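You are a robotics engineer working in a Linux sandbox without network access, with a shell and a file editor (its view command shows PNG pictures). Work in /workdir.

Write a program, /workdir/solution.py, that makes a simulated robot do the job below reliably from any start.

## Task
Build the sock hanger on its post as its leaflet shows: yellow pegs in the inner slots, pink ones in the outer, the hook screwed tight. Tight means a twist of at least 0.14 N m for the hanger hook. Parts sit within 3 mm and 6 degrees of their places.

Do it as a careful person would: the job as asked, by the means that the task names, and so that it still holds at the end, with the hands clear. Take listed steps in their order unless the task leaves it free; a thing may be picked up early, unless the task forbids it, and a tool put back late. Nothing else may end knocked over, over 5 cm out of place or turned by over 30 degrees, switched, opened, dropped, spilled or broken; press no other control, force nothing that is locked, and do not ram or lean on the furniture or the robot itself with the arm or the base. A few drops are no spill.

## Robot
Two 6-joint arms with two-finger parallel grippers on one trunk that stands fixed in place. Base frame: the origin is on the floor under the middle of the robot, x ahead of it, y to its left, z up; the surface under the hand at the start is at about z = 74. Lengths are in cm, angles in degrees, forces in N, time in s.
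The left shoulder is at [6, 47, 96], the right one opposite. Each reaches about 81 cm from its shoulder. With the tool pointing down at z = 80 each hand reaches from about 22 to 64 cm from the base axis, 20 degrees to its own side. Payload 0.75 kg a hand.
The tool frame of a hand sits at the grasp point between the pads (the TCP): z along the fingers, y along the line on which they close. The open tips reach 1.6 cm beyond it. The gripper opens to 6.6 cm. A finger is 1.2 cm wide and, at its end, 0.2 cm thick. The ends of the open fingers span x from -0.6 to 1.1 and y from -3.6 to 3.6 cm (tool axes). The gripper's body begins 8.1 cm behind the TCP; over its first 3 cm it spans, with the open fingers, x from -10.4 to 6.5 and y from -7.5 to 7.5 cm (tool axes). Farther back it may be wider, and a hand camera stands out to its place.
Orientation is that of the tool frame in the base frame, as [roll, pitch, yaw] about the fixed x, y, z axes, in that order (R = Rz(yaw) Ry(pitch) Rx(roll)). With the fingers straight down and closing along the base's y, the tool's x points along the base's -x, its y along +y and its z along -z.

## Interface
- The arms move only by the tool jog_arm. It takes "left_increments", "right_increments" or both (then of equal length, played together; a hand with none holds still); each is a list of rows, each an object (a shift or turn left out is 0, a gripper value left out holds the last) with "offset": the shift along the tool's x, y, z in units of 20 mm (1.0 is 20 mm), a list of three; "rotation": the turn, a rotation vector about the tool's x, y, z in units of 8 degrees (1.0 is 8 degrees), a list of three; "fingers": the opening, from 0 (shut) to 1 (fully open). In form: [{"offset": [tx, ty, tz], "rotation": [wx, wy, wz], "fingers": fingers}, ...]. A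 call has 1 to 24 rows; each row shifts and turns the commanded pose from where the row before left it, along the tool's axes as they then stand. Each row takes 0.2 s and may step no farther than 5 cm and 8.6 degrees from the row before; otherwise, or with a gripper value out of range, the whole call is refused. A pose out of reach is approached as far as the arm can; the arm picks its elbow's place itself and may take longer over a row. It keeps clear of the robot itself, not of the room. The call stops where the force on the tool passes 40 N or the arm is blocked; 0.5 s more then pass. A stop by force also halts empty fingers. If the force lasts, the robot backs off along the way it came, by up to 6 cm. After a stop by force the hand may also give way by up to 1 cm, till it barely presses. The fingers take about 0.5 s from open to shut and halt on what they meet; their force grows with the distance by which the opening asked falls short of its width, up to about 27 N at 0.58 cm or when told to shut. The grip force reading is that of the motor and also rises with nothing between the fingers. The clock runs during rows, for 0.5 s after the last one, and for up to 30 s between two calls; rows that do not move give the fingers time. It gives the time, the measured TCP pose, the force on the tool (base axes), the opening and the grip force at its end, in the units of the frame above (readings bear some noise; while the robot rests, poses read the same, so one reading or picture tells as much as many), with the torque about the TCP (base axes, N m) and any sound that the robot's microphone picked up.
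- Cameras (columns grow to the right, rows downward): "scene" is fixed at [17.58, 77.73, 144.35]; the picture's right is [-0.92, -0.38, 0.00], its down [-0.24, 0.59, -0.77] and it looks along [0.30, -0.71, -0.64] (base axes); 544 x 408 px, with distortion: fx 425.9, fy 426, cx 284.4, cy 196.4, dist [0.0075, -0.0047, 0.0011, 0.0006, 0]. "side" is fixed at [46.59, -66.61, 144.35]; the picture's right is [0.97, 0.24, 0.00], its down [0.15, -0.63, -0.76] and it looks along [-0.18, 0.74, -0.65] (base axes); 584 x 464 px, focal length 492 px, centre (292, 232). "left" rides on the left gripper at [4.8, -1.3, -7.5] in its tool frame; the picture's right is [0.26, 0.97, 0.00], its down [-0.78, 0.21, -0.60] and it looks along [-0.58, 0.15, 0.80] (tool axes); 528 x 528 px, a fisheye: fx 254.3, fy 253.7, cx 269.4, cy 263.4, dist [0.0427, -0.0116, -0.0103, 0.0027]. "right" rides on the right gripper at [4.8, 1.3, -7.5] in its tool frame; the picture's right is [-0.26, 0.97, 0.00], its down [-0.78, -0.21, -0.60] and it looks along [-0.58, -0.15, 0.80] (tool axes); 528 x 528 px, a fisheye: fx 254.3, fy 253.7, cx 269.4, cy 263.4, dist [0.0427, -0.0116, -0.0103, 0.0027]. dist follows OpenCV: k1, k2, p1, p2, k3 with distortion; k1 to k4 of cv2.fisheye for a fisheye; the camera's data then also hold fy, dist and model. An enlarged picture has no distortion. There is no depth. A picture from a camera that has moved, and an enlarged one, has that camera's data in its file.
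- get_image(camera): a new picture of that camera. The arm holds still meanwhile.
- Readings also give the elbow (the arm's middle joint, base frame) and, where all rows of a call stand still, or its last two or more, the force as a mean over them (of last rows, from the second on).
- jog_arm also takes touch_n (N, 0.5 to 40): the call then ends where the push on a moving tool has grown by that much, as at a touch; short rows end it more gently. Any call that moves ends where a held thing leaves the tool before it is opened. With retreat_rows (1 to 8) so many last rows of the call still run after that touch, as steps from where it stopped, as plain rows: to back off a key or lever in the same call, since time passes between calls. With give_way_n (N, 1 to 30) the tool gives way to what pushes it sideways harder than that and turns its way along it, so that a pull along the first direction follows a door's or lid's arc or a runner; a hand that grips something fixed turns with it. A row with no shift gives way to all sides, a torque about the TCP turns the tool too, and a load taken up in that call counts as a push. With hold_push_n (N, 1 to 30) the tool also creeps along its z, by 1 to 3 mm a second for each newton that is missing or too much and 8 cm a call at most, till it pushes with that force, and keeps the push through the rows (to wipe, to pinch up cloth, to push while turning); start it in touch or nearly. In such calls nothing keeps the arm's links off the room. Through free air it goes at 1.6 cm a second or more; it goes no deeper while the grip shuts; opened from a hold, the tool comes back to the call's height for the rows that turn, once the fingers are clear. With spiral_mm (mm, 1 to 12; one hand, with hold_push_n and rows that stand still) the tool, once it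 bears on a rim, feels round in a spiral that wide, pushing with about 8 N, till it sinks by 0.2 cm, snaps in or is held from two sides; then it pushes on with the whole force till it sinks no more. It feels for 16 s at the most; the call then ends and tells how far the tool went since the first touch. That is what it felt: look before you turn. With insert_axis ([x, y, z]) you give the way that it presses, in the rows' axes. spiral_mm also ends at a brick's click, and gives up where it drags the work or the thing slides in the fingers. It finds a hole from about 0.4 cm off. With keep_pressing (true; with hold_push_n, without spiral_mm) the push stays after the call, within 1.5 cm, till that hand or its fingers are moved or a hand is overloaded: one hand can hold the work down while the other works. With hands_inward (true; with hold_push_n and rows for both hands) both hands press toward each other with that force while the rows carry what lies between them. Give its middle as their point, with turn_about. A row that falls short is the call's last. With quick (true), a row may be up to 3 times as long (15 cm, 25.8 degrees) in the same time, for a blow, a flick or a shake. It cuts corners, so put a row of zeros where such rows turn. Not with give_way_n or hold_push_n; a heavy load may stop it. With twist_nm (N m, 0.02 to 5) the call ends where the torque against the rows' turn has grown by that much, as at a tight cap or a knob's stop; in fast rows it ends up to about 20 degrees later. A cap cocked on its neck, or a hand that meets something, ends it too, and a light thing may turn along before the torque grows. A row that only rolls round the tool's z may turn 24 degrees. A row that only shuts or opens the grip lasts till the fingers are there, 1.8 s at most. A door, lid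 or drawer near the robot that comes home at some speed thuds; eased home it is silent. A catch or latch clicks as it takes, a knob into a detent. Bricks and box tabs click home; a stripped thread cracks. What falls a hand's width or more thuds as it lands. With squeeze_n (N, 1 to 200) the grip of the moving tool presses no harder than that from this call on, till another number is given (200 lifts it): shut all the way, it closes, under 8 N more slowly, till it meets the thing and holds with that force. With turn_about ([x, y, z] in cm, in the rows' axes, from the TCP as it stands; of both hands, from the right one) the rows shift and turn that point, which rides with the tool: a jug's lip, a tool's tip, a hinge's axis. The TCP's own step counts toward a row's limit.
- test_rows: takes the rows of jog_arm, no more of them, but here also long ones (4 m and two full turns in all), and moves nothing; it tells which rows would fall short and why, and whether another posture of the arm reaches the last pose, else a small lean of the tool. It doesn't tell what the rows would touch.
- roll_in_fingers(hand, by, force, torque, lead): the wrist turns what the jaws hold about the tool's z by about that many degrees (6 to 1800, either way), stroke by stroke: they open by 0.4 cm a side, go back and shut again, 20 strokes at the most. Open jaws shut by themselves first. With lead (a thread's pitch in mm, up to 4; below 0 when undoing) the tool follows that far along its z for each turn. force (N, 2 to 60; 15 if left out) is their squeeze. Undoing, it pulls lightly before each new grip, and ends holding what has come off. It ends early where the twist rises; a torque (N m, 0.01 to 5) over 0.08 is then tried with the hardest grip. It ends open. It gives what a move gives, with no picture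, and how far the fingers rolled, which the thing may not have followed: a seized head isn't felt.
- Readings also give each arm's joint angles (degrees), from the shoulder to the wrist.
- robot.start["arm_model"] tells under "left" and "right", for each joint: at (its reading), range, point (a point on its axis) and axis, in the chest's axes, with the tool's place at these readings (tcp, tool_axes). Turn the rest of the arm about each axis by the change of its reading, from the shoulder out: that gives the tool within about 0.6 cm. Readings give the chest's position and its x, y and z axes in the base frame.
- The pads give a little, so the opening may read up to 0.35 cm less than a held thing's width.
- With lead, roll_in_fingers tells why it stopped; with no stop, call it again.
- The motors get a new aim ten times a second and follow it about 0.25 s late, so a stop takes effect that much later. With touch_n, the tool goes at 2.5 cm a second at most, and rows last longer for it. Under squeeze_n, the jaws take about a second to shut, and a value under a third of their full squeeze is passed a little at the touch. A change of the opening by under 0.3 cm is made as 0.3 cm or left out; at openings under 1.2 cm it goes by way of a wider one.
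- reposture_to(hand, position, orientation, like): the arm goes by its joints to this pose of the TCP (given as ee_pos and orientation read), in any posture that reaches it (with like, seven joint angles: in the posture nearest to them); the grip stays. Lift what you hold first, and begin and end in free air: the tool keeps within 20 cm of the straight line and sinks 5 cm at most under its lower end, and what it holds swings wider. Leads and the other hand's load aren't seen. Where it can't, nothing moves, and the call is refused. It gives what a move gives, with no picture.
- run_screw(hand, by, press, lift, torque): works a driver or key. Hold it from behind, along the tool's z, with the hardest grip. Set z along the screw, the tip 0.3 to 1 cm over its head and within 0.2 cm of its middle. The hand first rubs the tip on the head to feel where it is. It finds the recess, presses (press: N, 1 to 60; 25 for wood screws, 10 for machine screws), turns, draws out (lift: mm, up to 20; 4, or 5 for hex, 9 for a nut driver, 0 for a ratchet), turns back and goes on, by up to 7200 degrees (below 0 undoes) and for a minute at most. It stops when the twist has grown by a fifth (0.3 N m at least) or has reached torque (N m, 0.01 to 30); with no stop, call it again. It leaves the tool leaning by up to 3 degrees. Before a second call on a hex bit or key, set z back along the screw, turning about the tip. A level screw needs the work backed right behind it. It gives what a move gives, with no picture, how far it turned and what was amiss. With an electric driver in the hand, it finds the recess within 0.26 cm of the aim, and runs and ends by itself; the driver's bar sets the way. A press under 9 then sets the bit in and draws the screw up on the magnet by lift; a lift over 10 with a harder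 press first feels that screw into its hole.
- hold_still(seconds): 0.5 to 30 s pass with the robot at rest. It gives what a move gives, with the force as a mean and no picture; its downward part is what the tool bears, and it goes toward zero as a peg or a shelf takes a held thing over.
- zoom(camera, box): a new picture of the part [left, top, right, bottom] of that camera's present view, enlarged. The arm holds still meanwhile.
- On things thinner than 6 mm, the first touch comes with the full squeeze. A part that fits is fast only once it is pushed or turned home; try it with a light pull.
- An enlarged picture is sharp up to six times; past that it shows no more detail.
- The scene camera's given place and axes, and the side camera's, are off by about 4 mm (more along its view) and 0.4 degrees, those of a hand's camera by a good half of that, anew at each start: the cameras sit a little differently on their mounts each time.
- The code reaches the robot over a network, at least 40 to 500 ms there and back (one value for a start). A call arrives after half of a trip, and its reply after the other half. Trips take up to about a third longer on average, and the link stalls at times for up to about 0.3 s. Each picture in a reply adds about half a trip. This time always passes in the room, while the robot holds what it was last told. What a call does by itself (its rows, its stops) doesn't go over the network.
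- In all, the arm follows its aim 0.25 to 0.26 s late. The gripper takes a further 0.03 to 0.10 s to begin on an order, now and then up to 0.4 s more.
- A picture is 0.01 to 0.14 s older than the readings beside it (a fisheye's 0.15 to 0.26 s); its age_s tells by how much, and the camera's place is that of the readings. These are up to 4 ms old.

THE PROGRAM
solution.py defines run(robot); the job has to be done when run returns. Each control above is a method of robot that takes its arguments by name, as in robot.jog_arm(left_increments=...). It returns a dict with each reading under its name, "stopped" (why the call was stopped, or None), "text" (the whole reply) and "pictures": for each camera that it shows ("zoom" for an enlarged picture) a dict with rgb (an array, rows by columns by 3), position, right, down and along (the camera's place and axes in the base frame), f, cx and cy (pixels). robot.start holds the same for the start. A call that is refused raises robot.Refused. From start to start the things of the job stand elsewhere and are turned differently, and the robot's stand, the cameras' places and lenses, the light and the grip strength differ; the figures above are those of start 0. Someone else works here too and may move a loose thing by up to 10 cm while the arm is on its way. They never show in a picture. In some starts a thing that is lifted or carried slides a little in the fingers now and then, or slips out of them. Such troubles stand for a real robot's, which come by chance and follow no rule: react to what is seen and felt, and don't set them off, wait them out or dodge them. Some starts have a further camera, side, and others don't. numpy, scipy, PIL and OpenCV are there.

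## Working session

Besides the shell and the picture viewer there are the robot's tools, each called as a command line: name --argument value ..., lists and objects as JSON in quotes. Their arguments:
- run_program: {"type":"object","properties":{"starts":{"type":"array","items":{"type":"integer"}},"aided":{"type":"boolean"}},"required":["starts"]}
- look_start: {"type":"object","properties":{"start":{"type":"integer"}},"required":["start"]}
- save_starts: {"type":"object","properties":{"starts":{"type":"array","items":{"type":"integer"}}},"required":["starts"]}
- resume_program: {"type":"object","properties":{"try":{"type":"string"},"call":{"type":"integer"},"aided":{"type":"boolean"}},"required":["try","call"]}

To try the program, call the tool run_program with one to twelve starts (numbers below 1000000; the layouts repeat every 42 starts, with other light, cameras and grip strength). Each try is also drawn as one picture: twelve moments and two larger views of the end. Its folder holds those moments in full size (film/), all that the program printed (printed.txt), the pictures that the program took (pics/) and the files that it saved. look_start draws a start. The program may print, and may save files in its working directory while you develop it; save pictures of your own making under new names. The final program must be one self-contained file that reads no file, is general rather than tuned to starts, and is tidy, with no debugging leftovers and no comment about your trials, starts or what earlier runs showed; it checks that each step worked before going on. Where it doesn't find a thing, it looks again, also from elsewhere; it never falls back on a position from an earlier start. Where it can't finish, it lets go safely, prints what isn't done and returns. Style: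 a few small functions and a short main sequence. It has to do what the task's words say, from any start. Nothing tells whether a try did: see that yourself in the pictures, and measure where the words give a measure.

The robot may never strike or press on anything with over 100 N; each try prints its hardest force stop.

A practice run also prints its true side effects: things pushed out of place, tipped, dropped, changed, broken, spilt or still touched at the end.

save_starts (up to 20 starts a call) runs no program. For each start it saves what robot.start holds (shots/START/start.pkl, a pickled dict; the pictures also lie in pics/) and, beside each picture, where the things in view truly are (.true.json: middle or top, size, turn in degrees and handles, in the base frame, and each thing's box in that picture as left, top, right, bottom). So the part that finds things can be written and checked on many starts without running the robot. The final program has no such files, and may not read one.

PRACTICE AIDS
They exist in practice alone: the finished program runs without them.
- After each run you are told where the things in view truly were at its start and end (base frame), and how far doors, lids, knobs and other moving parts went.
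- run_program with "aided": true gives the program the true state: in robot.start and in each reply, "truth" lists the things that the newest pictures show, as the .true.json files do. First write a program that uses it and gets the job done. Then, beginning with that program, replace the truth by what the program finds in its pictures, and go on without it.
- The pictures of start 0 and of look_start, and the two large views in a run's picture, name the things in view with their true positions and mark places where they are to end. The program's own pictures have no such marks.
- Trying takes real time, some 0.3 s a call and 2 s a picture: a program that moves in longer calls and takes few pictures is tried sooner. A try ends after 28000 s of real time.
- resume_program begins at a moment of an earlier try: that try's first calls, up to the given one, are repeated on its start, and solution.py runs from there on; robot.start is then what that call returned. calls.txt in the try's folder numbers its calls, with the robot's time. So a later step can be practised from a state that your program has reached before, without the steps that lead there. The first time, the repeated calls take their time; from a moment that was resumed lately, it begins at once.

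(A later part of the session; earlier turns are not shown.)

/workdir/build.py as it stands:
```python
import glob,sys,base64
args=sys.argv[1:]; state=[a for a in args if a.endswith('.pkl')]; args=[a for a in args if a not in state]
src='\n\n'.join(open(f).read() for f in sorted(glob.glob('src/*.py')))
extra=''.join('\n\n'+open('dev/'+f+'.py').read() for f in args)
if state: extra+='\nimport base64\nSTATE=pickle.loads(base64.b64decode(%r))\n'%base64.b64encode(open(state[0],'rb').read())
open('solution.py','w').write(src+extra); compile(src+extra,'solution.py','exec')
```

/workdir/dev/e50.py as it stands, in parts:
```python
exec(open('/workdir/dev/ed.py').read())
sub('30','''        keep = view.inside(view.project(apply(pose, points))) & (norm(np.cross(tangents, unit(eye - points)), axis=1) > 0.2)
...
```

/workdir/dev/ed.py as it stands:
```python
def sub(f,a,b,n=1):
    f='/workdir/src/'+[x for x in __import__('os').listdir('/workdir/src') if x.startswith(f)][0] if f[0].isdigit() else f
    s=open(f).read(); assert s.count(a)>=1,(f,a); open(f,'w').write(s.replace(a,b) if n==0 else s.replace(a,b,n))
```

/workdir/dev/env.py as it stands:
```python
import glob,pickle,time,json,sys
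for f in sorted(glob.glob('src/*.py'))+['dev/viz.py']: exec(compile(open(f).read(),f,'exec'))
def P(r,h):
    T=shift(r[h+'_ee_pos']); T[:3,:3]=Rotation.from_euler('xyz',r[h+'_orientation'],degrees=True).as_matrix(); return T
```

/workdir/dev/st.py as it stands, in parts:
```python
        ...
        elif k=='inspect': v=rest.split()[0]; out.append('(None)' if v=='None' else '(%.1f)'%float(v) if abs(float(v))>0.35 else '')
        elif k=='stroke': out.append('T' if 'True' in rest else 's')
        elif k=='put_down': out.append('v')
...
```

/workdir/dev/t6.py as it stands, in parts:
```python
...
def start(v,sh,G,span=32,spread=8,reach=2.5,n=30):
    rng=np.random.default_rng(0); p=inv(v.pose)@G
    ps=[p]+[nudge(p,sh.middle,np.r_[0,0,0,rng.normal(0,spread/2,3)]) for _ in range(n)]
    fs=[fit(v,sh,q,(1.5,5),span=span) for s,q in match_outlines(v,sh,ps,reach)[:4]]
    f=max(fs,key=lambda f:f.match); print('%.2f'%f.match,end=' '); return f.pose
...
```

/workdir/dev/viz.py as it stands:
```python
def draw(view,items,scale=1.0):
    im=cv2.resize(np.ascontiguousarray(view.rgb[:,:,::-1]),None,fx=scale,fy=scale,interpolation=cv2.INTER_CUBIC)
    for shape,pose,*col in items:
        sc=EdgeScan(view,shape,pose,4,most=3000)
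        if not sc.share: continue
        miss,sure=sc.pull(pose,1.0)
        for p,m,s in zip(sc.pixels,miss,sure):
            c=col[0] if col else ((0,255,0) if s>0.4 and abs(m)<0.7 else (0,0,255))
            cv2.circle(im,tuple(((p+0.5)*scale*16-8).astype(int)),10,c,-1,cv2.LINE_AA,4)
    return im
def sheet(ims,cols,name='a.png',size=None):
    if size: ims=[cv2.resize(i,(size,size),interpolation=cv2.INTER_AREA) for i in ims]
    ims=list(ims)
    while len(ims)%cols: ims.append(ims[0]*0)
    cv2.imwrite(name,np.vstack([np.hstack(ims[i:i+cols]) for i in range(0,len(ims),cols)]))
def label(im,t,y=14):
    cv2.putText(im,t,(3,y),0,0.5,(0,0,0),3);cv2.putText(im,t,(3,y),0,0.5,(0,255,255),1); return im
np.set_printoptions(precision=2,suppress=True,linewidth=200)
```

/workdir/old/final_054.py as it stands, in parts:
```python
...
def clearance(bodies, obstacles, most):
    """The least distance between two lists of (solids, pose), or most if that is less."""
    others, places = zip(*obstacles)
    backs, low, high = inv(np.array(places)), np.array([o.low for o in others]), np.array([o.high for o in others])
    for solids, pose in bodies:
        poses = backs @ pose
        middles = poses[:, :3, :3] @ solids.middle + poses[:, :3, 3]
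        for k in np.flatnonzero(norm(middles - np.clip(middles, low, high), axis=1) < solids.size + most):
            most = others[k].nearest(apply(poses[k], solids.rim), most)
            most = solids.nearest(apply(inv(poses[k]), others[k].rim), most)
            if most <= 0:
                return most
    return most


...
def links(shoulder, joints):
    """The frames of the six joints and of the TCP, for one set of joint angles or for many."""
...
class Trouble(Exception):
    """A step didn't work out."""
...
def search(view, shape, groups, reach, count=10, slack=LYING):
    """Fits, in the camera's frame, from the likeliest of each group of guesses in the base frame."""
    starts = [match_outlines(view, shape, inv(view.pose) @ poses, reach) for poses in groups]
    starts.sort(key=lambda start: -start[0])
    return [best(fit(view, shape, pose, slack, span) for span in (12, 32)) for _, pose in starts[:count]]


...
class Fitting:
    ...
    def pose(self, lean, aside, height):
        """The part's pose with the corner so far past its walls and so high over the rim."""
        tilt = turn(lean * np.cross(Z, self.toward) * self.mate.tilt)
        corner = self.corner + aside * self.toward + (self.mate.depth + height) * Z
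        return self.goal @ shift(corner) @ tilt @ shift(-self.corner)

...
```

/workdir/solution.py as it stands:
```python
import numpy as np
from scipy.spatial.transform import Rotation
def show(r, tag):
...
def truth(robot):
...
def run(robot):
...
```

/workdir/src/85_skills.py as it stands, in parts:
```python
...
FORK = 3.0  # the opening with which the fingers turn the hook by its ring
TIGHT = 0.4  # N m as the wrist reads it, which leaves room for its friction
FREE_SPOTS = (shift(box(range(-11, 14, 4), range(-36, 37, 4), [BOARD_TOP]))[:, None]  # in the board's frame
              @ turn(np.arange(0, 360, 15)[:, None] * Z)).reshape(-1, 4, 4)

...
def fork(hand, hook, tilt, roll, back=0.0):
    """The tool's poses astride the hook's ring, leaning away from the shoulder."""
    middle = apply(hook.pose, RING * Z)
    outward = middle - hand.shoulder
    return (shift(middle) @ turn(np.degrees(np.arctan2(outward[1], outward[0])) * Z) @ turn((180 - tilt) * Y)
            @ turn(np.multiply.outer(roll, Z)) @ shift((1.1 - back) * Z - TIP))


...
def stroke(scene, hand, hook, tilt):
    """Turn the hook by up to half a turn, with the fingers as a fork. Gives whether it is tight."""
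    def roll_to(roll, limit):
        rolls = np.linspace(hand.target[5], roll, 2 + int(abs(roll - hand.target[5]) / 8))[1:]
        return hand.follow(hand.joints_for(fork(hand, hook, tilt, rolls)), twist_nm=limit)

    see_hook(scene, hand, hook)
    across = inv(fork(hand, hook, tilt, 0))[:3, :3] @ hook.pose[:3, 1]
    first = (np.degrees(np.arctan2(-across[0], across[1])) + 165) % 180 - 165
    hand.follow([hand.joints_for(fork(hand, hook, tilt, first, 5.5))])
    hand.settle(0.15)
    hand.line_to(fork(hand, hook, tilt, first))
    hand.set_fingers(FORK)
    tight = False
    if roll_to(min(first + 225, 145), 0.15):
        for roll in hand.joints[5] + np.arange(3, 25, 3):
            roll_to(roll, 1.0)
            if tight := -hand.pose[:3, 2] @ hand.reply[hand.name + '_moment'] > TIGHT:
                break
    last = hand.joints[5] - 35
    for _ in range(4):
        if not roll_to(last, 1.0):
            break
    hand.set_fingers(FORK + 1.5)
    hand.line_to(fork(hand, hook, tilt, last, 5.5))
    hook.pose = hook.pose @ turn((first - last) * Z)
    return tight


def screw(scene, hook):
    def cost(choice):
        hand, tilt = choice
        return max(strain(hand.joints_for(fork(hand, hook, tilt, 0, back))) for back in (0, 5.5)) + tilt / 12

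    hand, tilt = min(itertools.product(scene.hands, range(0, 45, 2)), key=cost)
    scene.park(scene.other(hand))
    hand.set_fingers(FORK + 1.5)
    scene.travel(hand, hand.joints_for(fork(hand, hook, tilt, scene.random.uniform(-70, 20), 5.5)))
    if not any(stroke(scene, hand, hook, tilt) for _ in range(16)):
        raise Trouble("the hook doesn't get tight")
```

```bash
cd /workdir && cp old/final_054.py solution.py && cat runs/055*/printed.txt | cut -c1-200
```

```text
start q [19.0, -18.8, 0.0, 100.5, 1.3, 95.2, 1.3] tw 0.02 Mz 0.02 F [0.2, 0.2, 0.4] w 3.81 p [31.16, 37.91, 110.73]
    [('hanger hook', [55.2, -4.0, 90.6], -57.0), ('hanger hub', [55.2, -4.0, 83.4], -47.0)]
back q [18.9, -18.8, 0.0, 100.4, 1.3, 95.2, 25.0] tw 0.01 Mz 0.01 F [-1.3, -0.1, 0.0] w 3.81 p [31.16, 37.92, 110.74]
0 q [18.9, -18.8, 0.0, 100.4, 1.3, 95.2, 22.5] tw 0.04 Mz 0.04 F [0.4, 0.2, 0.4] w 3.81 p [31.16, 37.92, 110.74]
1 q [18.9, -18.8, 0.0, 100.4, 1.3, 95.2, 19.5] tw 0.00 Mz 0.00 F [-0.6, -0.6, 0.7] w 3.81 p [31.17, 37.92, 110.74]
2 q [18.9, -18.8, 0.0, 100.4, 1.3, 95.2, 16.6] tw -0.01 Mz -0.01 F [-0.2, -0.6, -0.1] w 3.81 p [31.17, 37.92, 110.74]
3 q [18.9, -18.8, 0.0, 100.4, 1.3, 95.2, 13.5] tw -0.03 Mz -0.03 F [-0.4, 0.4, 0.2] w 3.81 p [31.17, 37.92, 110.74]
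4 q [18.9, -18.8, 0.0, 100.5, 1.3, 95.2, 10.5] tw 0.01 Mz 0.01 F [0.3, -0.1, 0.8] w 3.81 p [31.17, 37.92, 110.73]
5 q [18.9, -18.8, 0.0, 100.5, 1.3, 95.2, 7.4] tw 0.03 Mz 0.03 F [1.2, 0.1, 0.9] w 3.81 p [31.17, 37.92, 110.73]
6 q [18.9, -18.8, 0.0, 100.5, 1.3, 95.2, 4.3] tw 0.01 Mz 0.01 F [1.4, -0.6, 1.4] w 3.81 p [31.16, 37.92, 110.72]
7 q [18.9, -18.8, 0.0, 100.5, 1.3, 95.2, 1.3] tw 0.01 Mz 0.01 F [1.1, -0.6, 1.4] w 3.81 p [31.16, 37.92, 110.72]
    [('hanger hook', [55.2, -4.0, 90.6], -57.0), ('hanger hub', [55.2, -4.0, 83.4], -47.0)]
8 q [18.9, -18.8, 0.0, 100.5, 1.3, 95.1, -1.7] tw 0.02 Mz 0.02 F [1.0, -0.3, 0.6] w 3.81 p [31.16, 37.92, 110.71]
9 q [18.9, -18.8, 0.0, 100.5, 1.3, 95.1, -4.7] tw 0.02 Mz 0.02 F [1.3, 0.0, 0.7] w 3.81 p [31.15, 37.92, 110.71]
10 q [18.9, -18.8, 0.0, 100.6, 1.3, 95.1, -7.6] tw 0.04 Mz 0.04 F [0.1, -0.4, -0.7] w 3.81 p [31.15, 37.92, 110.7]
11 q [18.9, -18.9, 0.0, 100.6, 1.3, 95.1, -10.8] tw -0.02 Mz -0.02 F [1.0, -0.2, 0.5] w 3.81 p [31.15, 37.92, 110.7]
    [('hanger hook', [55.2, -4.0, 90.6], -57.0), ('hanger hub', [55.2, -4.0, 83.4], -47.0)]
12 q [18.9, -18.9, 0.0, 100.6, 1.3, 95.1, -13.5] tw 0.01 Mz 0.01 F [0.4, -0.2, 1.3] w 3.81 p [31.15, 37.92, 110.69]
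13 q [18.9, -18.9, 0.0, 100.6, 1.3, 95.1, -16.4] tw 0.05 Mz 0.05 F [1.3, -0.4, 2.4] w 3.81 p [31.14, 37.92, 110.69]
14 q [18.9, -18.9, 0.0, 100.6, 1.3, 95.1, -19.5] tw -0.01 Mz -0.01 F [-0.5, -0.6, 0.0] w 3.81 p [31.14, 37.92, 110.69]
15 q [18.9, -18.9, 0.0, 100.6, 1.3, 95.1, -22.7] tw 0.03 Mz 0.03 F [0.8, -0.5, -0.7] w 3.81 p [31.15, 37.92, 110.69]
    [('hanger hook', [55.2, -4.0, 90.6], -57.0), ('hanger hub', [55.2, -4.0, 83.4], -47.0)]
```

```bash
cd /workdir && cat > solution.py <<'EOF'
import numpy as np
from scipy.spatial.transform import Rotation
def show(r, tag):
    z = Rotation.from_euler('xyz', r['right_orientation'], degrees=True).as_matrix()[:, 2]
    print(tag, 'q6 %.1f' % r['right_joint angles'][6], 'tw %.2f' % -(z @ r['right_moment']), 'Mz %.2f' % r['right_moment'][2], 'F', r['right_ft_force'], 'w', r['right_grip_width'], 'p', r['right_ee_pos'])
def truth(robot):
    r = robot.get_image(camera='right')
    print('   ', [(t['name'], t['yaw']) for t in r['truth'] if 'hook' in t['name'] or 'hub' in t['name']])
def run(robot):
    print(robot.start['right_joint angles'], robot.start['right_orientation'], robot.start['stopped']); show(robot.start, 'start'); truth(robot)
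    show(robot.jog_arm(right_increments=[{'rotation': [0, 0, -1]}] * 3 + [{}] * 2), 'back')
    for k in range(18):
        r = robot.jog_arm(right_increments=[{'rotation': [0, 0, 3 / 8]}, {}, {}]); show(r, k)
        if k in (7, 11, 17): truth(robot)
EOF
```

```text
(no output)
```

resume_program --try "054_start344" --call 597 --aided true

```text
start 344: the program ran to its end; ended at 1032 s after 23 calls; force stops 0; side effects: hanger hook is still touched; picture: runs/056_start344/film.png
truly, at the start (base frame, cm): hanger arm middle [54.6, 35.4, 75.3], turned -118.0 degrees; hanger arm middle [55.2, 25.3, 76.0], turned -173.0 degrees; hanger arm middle [49.2, 8.3, 75.5], turned -31.0 degrees; hanger arm middle [64.6, 9.7, 75.5], turned 40.0 degrees; yellow peg middle [62.7, -25.0, 79.0], turned -90.0 degrees; yellow peg middle [62.7, -35.0, 79.0], turned -90.0 degrees; yellow peg middle [54.7, -40.0, 79.0], turned -90.0 degrees; yellow peg middle [54.7, -30.0, 79.0], turned -90.0 degrees; pink peg middle [62.7, -30.0, 79.0], turned -90.0 degrees; pink peg middle [62.7, -40.0, 79.0], turned -90.0 degrees; pink peg middle [54.7, -25.0, 79.0], turned -90.0 degrees; pink peg middle [54.7, -35.0, 79.0], turned -90.0 degrees; hanger hook middle [39.6, -28.0, 77.5], turned -97.0 degrees; hanger hub middle [55.2, -4.0, 83.4], turned -45.0 degrees; sock hanger board middle [55.7, -4.0, 77.8], turned -90.0 degrees
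truly, at the end (base frame, cm): hanger arm middle [49.4, -9.5, 84.5], turned -136.0 degrees; hanger arm middle [61.0, 2.0, 83.6], turned 45.0 degrees; hanger arm middle [61.0, -9.6, 84.3], turned -46.0 degrees; hanger arm middle [49.5, 2.1, 83.8], turned 135.0 degrees; yellow peg middle [62.7, -25.0, 79.0], turned -90.0 degrees; yellow peg middle [62.7, -35.0, 79.0], turned -90.0 degrees; yellow peg middle [54.7, -40.0, 79.0], turned -90.0 degrees; yellow peg middle [54.7, -30.0, 79.0], turned -90.0 degrees; pink peg middle [62.7, -30.0, 79.0], turned -90.0 degrees; pink peg middle [62.7, -40.0, 79.0], turned -90.0 degrees; pink peg middle [54.7, -25.0, 79.0], turned -90.0 degrees; pink peg middle [54.7, -35.0, 79.0], turned -90.0 degrees; hanger hook middle [55.4, -3.4, 90.7], turned -57.0 degrees; hanger hub middle [55.2, -3.8, 83.5], turned -45.0 degrees; sock hanger board middle [55.7, -4.0, 77.8], turned -90.0 degrees; sock hanger leaflet middle [86.5, 4.5, 87.3], turned -83.0 degrees
[42.1, 48.4, 0.0, 40.8, -1.8, 62.6, -31.1] [-162.9, 23.0, -102.9] stopped in row 9 (right hand): the torque grew by the amount asked; the commanded pose is now the measured one
start q6 -31.1 tw -0.02 Mz -0.02 F [-0.3, -0.7, 0.6] w 3.01 p [55.23, -3.25, 94.34]
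    [('hanger hook', -57.0), ('hanger hub', -47.0)]
back q6 -55.4 tw -0.04 Mz -0.03 F [-0.2, -0.3, -0.7] w 3.01 p [55.07, -3.2, 94.11]
0 q6 -52.6 tw -0.02 Mz -0.02 F [1.8, 1.8, 1.0] w 3.01 p [55.13, -3.16, 94.28]
1 q6 -49.7 tw 0.02 Mz 0.01 F [4.1, 3.8, 1.1] w 3.01 p [55.17, -3.11, 94.27]
2 q6 -46.8 tw 0.01 Mz 0.01 F [-1.5, -1.7, 0.4] w 3.01 p [55.17, -3.19, 94.53]
3 q6 -43.9 tw 0.03 Mz 0.00 F [3.1, 3.1, 2.5] w 3.01 p [55.19, -3.05, 94.54]
4 q6 -40.9 tw 0.01 Mz -0.01 F [-2.0, -2.2, -1.5] w 3.01 p [55.1, -3.14, 94.33]
5 q6 -37.4 tw -0.04 Mz -0.05 F [2.5, 3.3, 1.3] w 3.01 p [55.19, -3.18, 94.29]
6 q6 -34.6 tw -0.02 Mz -0.02 F [2.3, 2.0, 1.0] w 3.01 p [55.15, -3.21, 94.32]
7 q6 -31.5 tw 0.00 Mz 0.00 F [-3.0, -3.2, -0.8] w 3.01 p [55.17, -3.19, 94.32]
    [('hanger hook', -57.0), ('hanger hub', -47.0)]
8 q6 -28.9 tw 0.06 Mz 0.02 F [0.2, -0.1, -0.1] w 3.04 p [55.16, -3.2, 94.34]
9 q6 -26.6 tw 0.17 Mz 0.16 F [-1.7, -2.7, -1.5] w 3.11 p [55.22, -3.24, 94.33]
10 q6 -24.6 tw 0.31 Mz 0.28 F [3.3, 2.2, 2.1] w 3.18 p [55.25, -3.31, 94.31]
11 q6 -22.3 tw 0.44 Mz 0.40 F [2.3, 0.3, 0.1] w 3.25 p [55.29, -3.37, 94.32]
    [('hanger hook', -59.0), ('hanger hub', -48.0)]
12 q6 -17.7 tw 0.18 Mz 0.13 F [1.8, -0.3, -0.9] w 3.18 p [55.4, -3.45, 94.15]
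13 q6 -14.9 tw 0.18 Mz 0.16 F [4.6, 3.9, 1.2] w 3.25 p [55.42, -3.5, 94.12]
14 q6 -11.9 tw 0.19 Mz 0.17 F [-0.8, -0.3, -1.3] w 3.25 p [55.38, -3.62, 94.15]
15 q6 -8.7 tw 0.21 Mz 0.20 F [1.7, 0.9, 0.1] w 3.29 p [55.42, -3.62, 94.14]
16 q6 -5.5 tw 0.17 Mz 0.14 F [5.3, 3.6, 1.4] w 3.22 p [55.48, -3.59, 94.08]
17 q6 -1.7 tw 0.02 Mz 0.02 F [2.4, 1.8, 0.3] w 3.08 p [55.43, -3.52, 94.12]
    [('hanger hook', -57.0), ('hanger hub', -45.0)]
```

```bash
cd /workdir && cp old/final_054.py solution.py
```

```text
(no output)
```

```bash
cd /workdir && cmp solution.py old/final_054.py && cat > dev/t_tw.py <<'EOF'
exec(open('dev/env.py').read())
import re
num=r'\[([^\]]*)\]'
for f in sorted(glob.glob('runs/04[89]*/log.txt')+glob.glob('runs/05[23]*/log.txt')):
    free=[]; steps=[]; cur=[]; out=[]
    for l in open(f):
        m=re.search(r" ([lr]) (\d+) \{'twist_nm': ([\d.]+)\} q "+num+".* F "+num+" "+num+r" w ([\d.]+)(.*)",l)
        if m:
            q=np.array(m[4].split(),float); M=np.array(m[6].split(','),float); tw=-links(np.zeros(3),q)[-1][:3,2]@M
            if m[3]=='0.15' and 'stopped' not in m[8]: free.append(tw)
            cur.append(tw)
        elif 'STEP stroke' in l:
            if len(cur)>2: out.append(' '.join('%.2f'%t for t in cur[:-1]))
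            cur=[]
    print(f[5:17],'free max %.2f mean %.2f'%(max(free),np.mean(free)),'|',' / '.join(out))
EOF
python dev/t_tw.py
```

```text
048_start210 free max 0.06 mean 0.04 | -0.00 -0.01 0.15 0.38 0.50 -0.02
048_start219 free max 0.07 mean 0.03 | 0.01 0.04 0.39 0.49 -0.00
048_start306 free max 0.07 mean 0.05 | -0.06 0.07 0.23 0.44 -0.01
048_start308 free max 0.04 mean 0.02 | 0.04 0.04 0.23 0.44 0.04
048_start309 free max 0.20 mean 0.07 | 0.20 0.02 / -0.00 0.12 0.28 0.45 0.02
048_start310 free max 0.05 mean 0.03 | -0.01 0.01 0.01 0.22 0.40 -0.02
048_start311 free max 0.09 mean 0.04 | 0.08 0.27 0.39 0.02 0.24 0.39 0.62
048_start312 free max 0.05 mean 0.03 | 0.02 0.01 -0.00 0.04 0.16 0.41 -0.00
048_start313 free max 0.06 mean 0.03 | 0.01 0.17 0.31 0.46 -0.00
048_start314 free max 0.07 mean 0.02 | 0.02 0.06 0.17 0.43 0.02
048_start315 free max 0.05 mean 0.02 | 0.11 -0.01 0.16 0.25 0.30 0.41
048_start316 free max 0.08 mean 0.04 | 0.02 0.19 0.27 0.40 -0.01
049_start317 free max 0.09 mean 0.03 | 0.04 0.02 0.20 0.48 -0.02
049_start318 free max 0.08 mean 0.04 | 0.01 0.02 0.07 0.36 0.46 -0.01
049_start319 free max 0.05 mean 0.02 | 0.00 0.05 0.22 0.24 0.55 0.01
049_start320 free max 0.08 mean 0.05 | 0.03 0.06 0.24 0.42 -0.00
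049_start321 free max 0.06 mean 0.04 | 0.01 0.05 0.28 0.48 0.02
049_start322 free max 0.08 mean 0.03 | 0.03 0.09 0.35 0.45 0.04
049_start323 free max 0.08 mean 0.04 | 0.01 0.04 0.13 0.43
049_start324 free max 0.07 mean 0.05 | 0.03 0.16 0.24 0.47 -0.02
049_start325 free max 0.07 mean 0.02 | -0.00 0.22 0.46
049_start326 free max 0.07 mean 0.04 | -0.00 0.02 0.04 0.33 0.55 -0.01
049_start327 free max 0.06 mean 0.05 | -0.01 0.09 0.31 0.32 0.46
049_start328 free max 0.07 mean 0.05 | -0.01 0.20 0.45 0.03
052_start338 free max 0.06 mean 0.03 | -0.01 0.02 0.13 0.31 0.45
053_start306 free max 0.05 mean 0.03 | 0.07 0.24 0.04 0.02 0.00 0.04 0.03 0.04 0.07 / 0.04 0.15 0.30 0.48
053_start311 free max 0.05 mean 0.02 | 0.02 0.02 0.03 0.18 0.41
053_start314 free max 0.06 mean 0.03 | -0.03 0.01 0.21 0.40
053_start319 free max 0.04 mean 0.02 | 0.05 0.14 0.49 -0.03
053_start328 free max 0.07 mean 0.04 | -0.01 0.13 0.23 0.54 0.00
053_start338 free max 0.07 mean 0.04 | 0.01 0.17 0.38 0.42
```

```bash
cd /workdir && python - <<'EOF'
exec(open('/workdir/dev/ed.py').read())
sub('85', """TIGHT = 0.4  # N m as the wrist reads it, which leaves room for its friction
""", """TIGHT = 0.4  # N m as the wrist reads it, which leaves room for its friction
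FIRM = 0.28  # which will do twice in a row, since the fingers may slide past the ring before it is tight
""".replace("which will do twice in a row, since the fingers may slide past the ring before it is tight","will do twice in a row, since leaning fingers may slide past the ring below TIGHT"))
sub('85', "with the fingers as a fork. Gives whether it is tight.", "with the fingers as a fork. Gives the most twist that they met.")
sub('85', """    tight = False
""", """    most = 0
""")
sub('85', """            if tight := -hand.pose[:3, 2] @ hand.reply[hand.name + '_moment'] > TIGHT:
                break
""", """            twist = -hand.pose[:3, 2] @ hand.reply[hand.name + '_moment']
            most = max(most, twist)
            if most > TIGHT or most > FIRM > twist:
                break
""")
sub('85', """    return tight
""", """    return most
""")
sub('85', """    if not any(stroke(scene, hand, hook, tilt) for _ in range(16)):
        raise Trouble("the hook doesn't get tight")""", """    twist = 0
    for _ in range(16):
        before, twist = twist, stroke(scene, hand, hook, tilt)
        if twist > TIGHT or min(before, twist) > FIRM:
            return
    raise Trouble("the hook doesn't get tight")""")
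EOF
sed -n '/^def stroke/,$p' src/85_skills.py; grep -n "^TIGHT\|^FIRM" src/85_skills.py
sed -i "s/elif k=='stroke': out.append('T' if 'True' in rest else 's')/elif k=='stroke': v=rest.split()[0]; out.append('T' if v=='True' else 's' if v in('False','0') else '<%.2f>'%float(v))/" dev/st.py
python build.py hooks x18
```

```text
def stroke(scene, hand, hook, tilt):
    """Turn the hook by up to half a turn, with the fingers as a fork. Gives the most twist that they met."""
    def roll_to(roll, limit):
        rolls = np.linspace(hand.target[5], roll, 2 + int(abs(roll - hand.target[5]) / 8))[1:]
        return hand.follow(hand.joints_for(fork(hand, hook, tilt, rolls)), twist_nm=limit)

    see_hook(scene, hand, hook)
    across = inv(fork(hand, hook, tilt, 0))[:3, :3] @ hook.pose[:3, 1]
    first = (np.degrees(np.arctan2(-across[0], across[1])) + 165) % 180 - 165
    hand.follow([hand.joints_for(fork(hand, hook, tilt, first, 5.5))])
    hand.settle(0.15)
    hand.line_to(fork(hand, hook, tilt, first))
    hand.set_fingers(FORK)
    most = 0
    if roll_to(min(first + 225, 145), 0.15):
        for roll in hand.joints[5] + np.arange(3, 25, 3):
            roll_to(roll, 1.0)
            twist = -hand.pose[:3, 2] @ hand.reply[hand.name + '_moment']
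            most = max(most, twist)
            if most > TIGHT or most > FIRM > twist:
                break
    last = hand.joints[5] - 35
    for _ in range(4):
        if not roll_to(last, 1.0):
            break
    hand.set_fingers(FORK + 1.5)
    hand.line_to(fork(hand, hook, tilt, last, 5.5))
    hook.pose = hook.pose @ turn((first - last) * Z)
    return most


def screw(scene, hook):
    def cost(choice):
        hand, tilt = choice
        return max(strain(hand.joints_for(fork(hand, hook, tilt, 0, back))) for back in (0, 5.5)) + tilt / 12

    hand, tilt = min(itertools.product(scene.hands, range(0, 45, 2)), key=cost)
    scene.park(scene.other(hand))
    hand.set_fingers(FORK + 1.5)
    scene.travel(hand, hand.joints_for(fork(hand, hook, tilt, scene.random.uniform(-70, 20), 5.5)))
    twist = 0
    for _ in range(16):
        before, twist = twist, stroke(scene, hand, hook, tilt)
        if twist > TIGHT or min(before, twist) > FIRM:
            return
    raise Trouble("the hook doesn't get tight")
5:TIGHT = 0.4  # N m as the wrist reads it, which leaves room for its friction
6:FIRM = 0.28  # will do twice in a row, since leaning fingers may slide past the ring below TIGHT
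```

run_program --starts '[344,302,349,351]' --aided true

```text
start 344: the program ran to its end; ended at 1474 s after 947 calls; force stops 0; side effects: none; picture: runs/057_start344/film.png
truly, at the start (base frame, cm): hanger arm middle [54.6, 35.4, 75.3], turned -118.0 degrees; hanger arm middle [55.2, 25.3, 76.0], turned -173.0 degrees; hanger arm middle [49.2, 8.3, 75.5], turned -31.0 degrees; hanger arm middle [64.6, 9.7, 75.5], turned 40.0 degrees; yellow peg middle [62.7, -25.0, 79.0], turned -90.0 degrees; yellow peg middle [62.7, -35.0, 79.0], turned -90.0 degrees; yellow peg middle [54.7, -40.0, 79.0], turned -90.0 degrees; yellow peg middle [54.7, -30.0, 79.0], turned -90.0 degrees; pink peg middle [62.7, -30.0, 79.0], turned -90.0 degrees; pink peg middle [62.7, -40.0, 79.0], turned -90.0 degrees; pink peg middle [54.7, -25.0, 79.0], turned -90.0 degrees; pink peg middle [54.7, -35.0, 79.0], turned -90.0 degrees; hanger hook middle [39.6, -28.0, 77.5], turned -97.0 degrees; hanger hub middle [55.2, -4.0, 83.4], turned -45.0 degrees; sock hanger board middle [55.7, -4.0, 77.8], turned -90.0 degrees
truly, at the end (base frame, cm): hanger arm middle [49.1, -9.9, 84.0], turned -135.0 degrees; hanger arm middle [60.6, 1.7, 84.0], turned 45.0 degrees; hanger arm middle [60.7, -9.9, 84.0], turned -45.0 degrees; hanger arm middle [49.0, 1.6, 84.0], turned 136.0 degrees; yellow peg middle [60.4, 1.4, 83.2], turned 45.0 degrees; yellow peg middle [60.4, -9.7, 83.2], turned -45.0 degrees; yellow peg middle [49.3, -9.7, 83.2], turned -136.0 degrees; yellow peg middle [49.3, 1.3, 83.2], turned -44.0 degrees; pink peg middle [64.3, -13.5, 83.2], turned -43.0 degrees; pink peg middle [64.1, 5.2, 83.2], turned 47.0 degrees; pink peg middle [45.3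, 5.1, 83.2], turned -44.0 degrees; pink peg middle [45.6, -13.5, 83.2], turned -135.0 degrees; hanger hook middle [54.8, -4.1, 90.6], turned 1.0 degrees
4144 cpu 244 real 2180

start 302: the program ran to its end; ended at 1388 s after 856 calls; force stops 0; side effects: none; picture: runs/057_start302/film.png
truly, at the start (base frame, cm): hanger arm middle [54.6, 35.4, 75.3], turned -118.0 degrees; hanger arm middle [55.2, 25.3, 76.0], turned -173.0 degrees; hanger arm middle [49.2, 8.3, 75.5], turned -31.0 degrees; hanger arm middle [64.6, 9.7, 75.5], turned 40.0 degrees; yellow peg middle [62.7, -25.0, 79.0], turned -90.0 degrees; yellow peg middle [62.7, -35.0, 79.0], turned -90.0 degrees; yellow peg middle [54.7, -40.0, 79.0], turned -90.0 degrees; yellow peg middle [54.7, -30.0, 79.0], turned -90.0 degrees; pink peg middle [62.7, -30.0, 79.0], turned -90.0 degrees; pink peg middle [62.7, -40.0, 79.0], turned -90.0 degrees; pink peg middle [54.7, -25.0, 79.0], turned -90.0 degrees; pink peg middle [54.7, -35.0, 79.0], turned -90.0 degrees; hanger hook middle [39.6, -28.0, 77.5], turned -97.0 degrees; hanger hub middle [55.2, -4.0, 83.4], turned -45.0 degrees; sock hanger board middle [55.7, -4.0, 77.8], turned -90.0 degrees
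truly, at the end (base frame, cm): hanger arm middle [49.3, -9.8, 84.0], turned -135.0 degrees; hanger arm middle [60.8, 1.7, 84.0], turned 46.0 degrees; hanger arm middle [60.9, -9.9, 84.0], turned -45.0 degrees; hanger arm middle [49.3, 1.7, 84.0], turned 135.0 degrees; yellow peg middle [60.6, 1.5, 83.2], turned 47.0 degrees; yellow peg middle [60.6, -9.7, 83.2], turned -46.0 degrees; yellow peg middle [49.6, -9.6, 83.2], turned 46.0 degrees; yellow peg middle [49.6, 1.5, 83.2], turned -43.0 degrees; pink peg middle [64.5, -13.5, 83.2], turned -45.0 degrees; pink peg middle [45.8, -13.4, 83.2], turned -135.0 degrees; pink peg middle [64.3, 5.3, 83.2], turned 43.0 degrees; pink peg middle [45.8, 5.2, 83.2], turned -45.0 degrees; hanger hook middle [55.1, -4.1, 90.6], turned -18.0 degrees
4144 cpu 222 real 2087

start 349: the program ran to its end; ended at 1522 s after 918 calls; force stops 0; side effects: none; picture: runs/057_start349/film.png
truly, at the start (base frame, cm): hanger arm middle [49.4, 4.4, 75.5], turned 16.0 degrees; hanger arm middle [29.8, 2.7, 76.0], turned -138.0 degrees; hanger arm middle [41.2, 20.3, 76.8], turned -90.0 degrees; hanger arm middle [55.5, 29.5, 75.0], turned -60.0 degrees; yellow peg middle [52.7, -30.0, 79.0], turned -90.0 degrees; yellow peg middle [52.7, -40.0, 79.0], turned -90.0 degrees; yellow peg middle [44.7, -45.0, 79.0], turned -90.0 degrees; yellow peg middle [44.7, -35.0, 79.0], turned -90.0 degrees; pink peg middle [52.7, -35.0, 79.0], turned -90.0 degrees; pink peg middle [52.7, -45.0, 79.0], turned -90.0 degrees; pink peg middle [44.7, -30.0, 79.0], turned -90.0 degrees; pink peg middle [44.7, -40.0, 79.0], turned -90.0 degrees; hanger hook middle [30.9, -33.2, 77.5], turned -177.0 degrees; hanger hub middle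 [45.2, -9.0, 83.4], turned -45.0 degrees; sock hanger board middle [45.7, -9.0, 77.8], turned -90.0 degrees
truly, at the end (base frame, cm): hanger arm middle [51.0, -3.1, 84.0], turned 45.0 degrees; hanger arm middle [51.0, -14.6, 84.0], turned -45.0 degrees; hanger arm middle [39.4, -3.1, 84.0], turned 135.0 degrees; hanger arm middle [39.4, -14.6, 84.0], turned -135.0 degrees; yellow peg middle [50.8, -3.4, 83.2], turned 45.0 degrees; yellow peg middle [50.8, -14.5, 83.2], turned -45.0 degrees; yellow peg middle [39.7, -3.3, 83.2], turned -45.0 degrees; yellow peg middle [39.7, -14.3, 83.2], turned 45.0 degrees; pink peg middle [54.5, 0.5, 83.2], turned -135.0 degrees; pink peg middle [54.6, -18.3, 83.2], turned -45.0 degrees; pink peg middle [35.8, -18.2, 83.2], turned 45.0 degrees; pink peg middle [35.8, 0.5, 83.2], turned -45.0 degrees; hanger hook middle [45.2, -8.9, 90.6], turned 122.0 degrees; hanger hub middle [45.2, -8.9, 83.4], turned -45.0 degrees
4144 cpu 252 real 2164

start 351: the program ran to its end; ended at 1394 s after 934 calls; force stops 0; side effects: none; picture: runs/057_start351/film.png
truly, at the start (base frame, cm): hanger arm middle [36.7, 15.9, 75.5], turned -178.0 degrees; hanger arm middle [44.8, 7.4, 75.5], turned -10.0 degrees; hanger arm middle [52.7, 18.6, 76.0], turned 86.0 degrees; hanger arm middle [32.0, -5.7, 75.5], turned -118.0 degrees; yellow peg middle [47.7, -25.0, 79.0], turned -90.0 degrees; yellow peg middle [47.7, -35.0, 79.0], turned -90.0 degrees; yellow peg middle [39.7, -40.0, 79.0], turned -90.0 degrees; yellow peg middle [39.7, -30.0, 79.0], turned -90.0 degrees; pink peg middle [47.7, -30.0, 79.0], turned -90.0 degrees; pink peg middle [47.7, -40.0, 79.0], turned -90.0 degrees; pink peg middle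 [39.7, -25.0, 79.0], turned -90.0 degrees; pink peg middle [39.7, -35.0, 79.0], turned -90.0 degrees; hanger hook middle [32.8, -26.8, 77.5], turned 37.0 degrees; hanger hub middle [40.2, -4.0, 83.4], turned -45.0 degrees; sock hanger board middle [40.7, -4.0, 77.8], turned -90.0 degrees
truly, at the end (base frame, cm): hanger arm middle [34.4, 1.8, 84.0], turned 135.0 degrees; hanger arm middle [34.4, -9.7, 84.0], turned -135.0 degrees; hanger arm middle [46.0, 1.8, 84.0], turned 45.0 degrees; hanger arm middle [46.0, -9.8, 84.0], turned -45.0 degrees; yellow peg middle [34.6, 1.5, 83.2], turned -44.0 degrees; yellow peg middle [45.7, -9.4, 83.2], turned -45.0 degrees; yellow peg middle [34.7, -9.5, 83.2], turned 45.0 degrees; yellow peg middle [45.6, 1.6, 83.2], turned 45.0 degrees; pink peg middle [30.8, -13.3, 83.2], turned -135.0 degrees; pink peg middle [49.5, -13.4, 83.2], turned -46.0 degrees; pink peg middle [49.5, 5.4, 83.2], turned -135.0 degrees; pink peg middle [30.8, 5.4, 83.2], turned -45.0 degrees; hanger hook middle [40.2, -3.9, 90.6], turned -158.0 degrees
4144 cpu 287 real 2087
```

```bash
cd /workdir && python dev/st.py 'runs/057*'; sed -i "s#glob.glob('runs/04\[89\]\*/log.txt')+glob.glob('runs/05\[23\]\*/log.txt')#glob.glob(sys.argv[1]+'/log.txt')#" dev/t_tw.py; python dev/t_tw.py 'runs/057*'; grep -h -o "heard: [a-z ]*" runs/057*/log.txt | sort | uniq -c; grep -h -o "F \[[^]]*\]" runs/057*/log.txt | tr -d 'F[],' | awk '{f=sqrt($1*$1+$2*$2+$3*$3); if(f>m)m=f} END{print "peak force", m}'
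python build.py && cp solution.py old/final_058.py && rm -rf old/src_058 && cp -r src old/src_058 && diff old/final_054.py solution.py | grep -c '^[<>]'; awk 'length>120' solution.py | wc -l; grep -nE "open\(|truth|pickle" solution.py
```

```text
057_start302  Hv A+ A>>+ A>+ A>>>+ H+(0.4)ssssss<0.10><0.41> Y+ Y+ Y+ Y>+ P+ P+ P+ P>+ t=1379
057_start344  Hv A+ A>>+ A>+ A>>>+ H+(0.4)ssssss<0.37><0.40> Y+ Y+ Y+ Y>+ P+[1248 pick_up:right hand meets something] P+ P+[1381 pick_up:right hand meets something] P>+ t=1465
057_start349  Hv A+[316 pick_up:arm isn't where it was] A>+ A+ A>>>+ H+(0.4)sssssss<0.49> Y+ Y+ Y+ Y>+ P+ P+ P+ P>>>+ t=1516
057_start351  Hv A+ A[276 hand_over:left hand was stopped: stopped in ] A+[364 pick_up:arm isn't where it was] A[395 hand_over:left hand was stopped: stopped in ] A>+[484 pick_up:arm isn't where it was] A>+[577 pick_up:hook lies otherwise than was thoug] H>+(0.4)ssssss<0.42> Y+ Y+ Y+ Y>+ P+ P+ P+ P>>>+ t=1389
057_start302 free max 0.08 mean 0.03 | 0.01 0.05 0.04 0.06 0.08 0.10 0.05 0.01 0.10 / 0.05 0.13 0.26 0.41
057_start344 free max 0.05 mean 0.03 | 0.09 0.18 0.26 0.37 0.35 0.17 / 0.39 0.19 0.20 0.40
057_start349 free max 0.11 mean 0.05 | -0.01 0.09 0.29 0.49 -0.00
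057_start351 free max 0.05 mean 0.02 | 0.02 0.02 0.13 0.34 0.42
peak force 20.1199
19
0
```

```bash
cd /workdir && cmp solution.py old/final_058.py && echo same && wc solution.py && python -c "import ast;ast.parse(open('solution.py').read())" && ls runs | tail -5
```

```text
same
 1887 11970 92637 solution.py
056_start344
057_start302
057_start344
057_start349
057_start351
```

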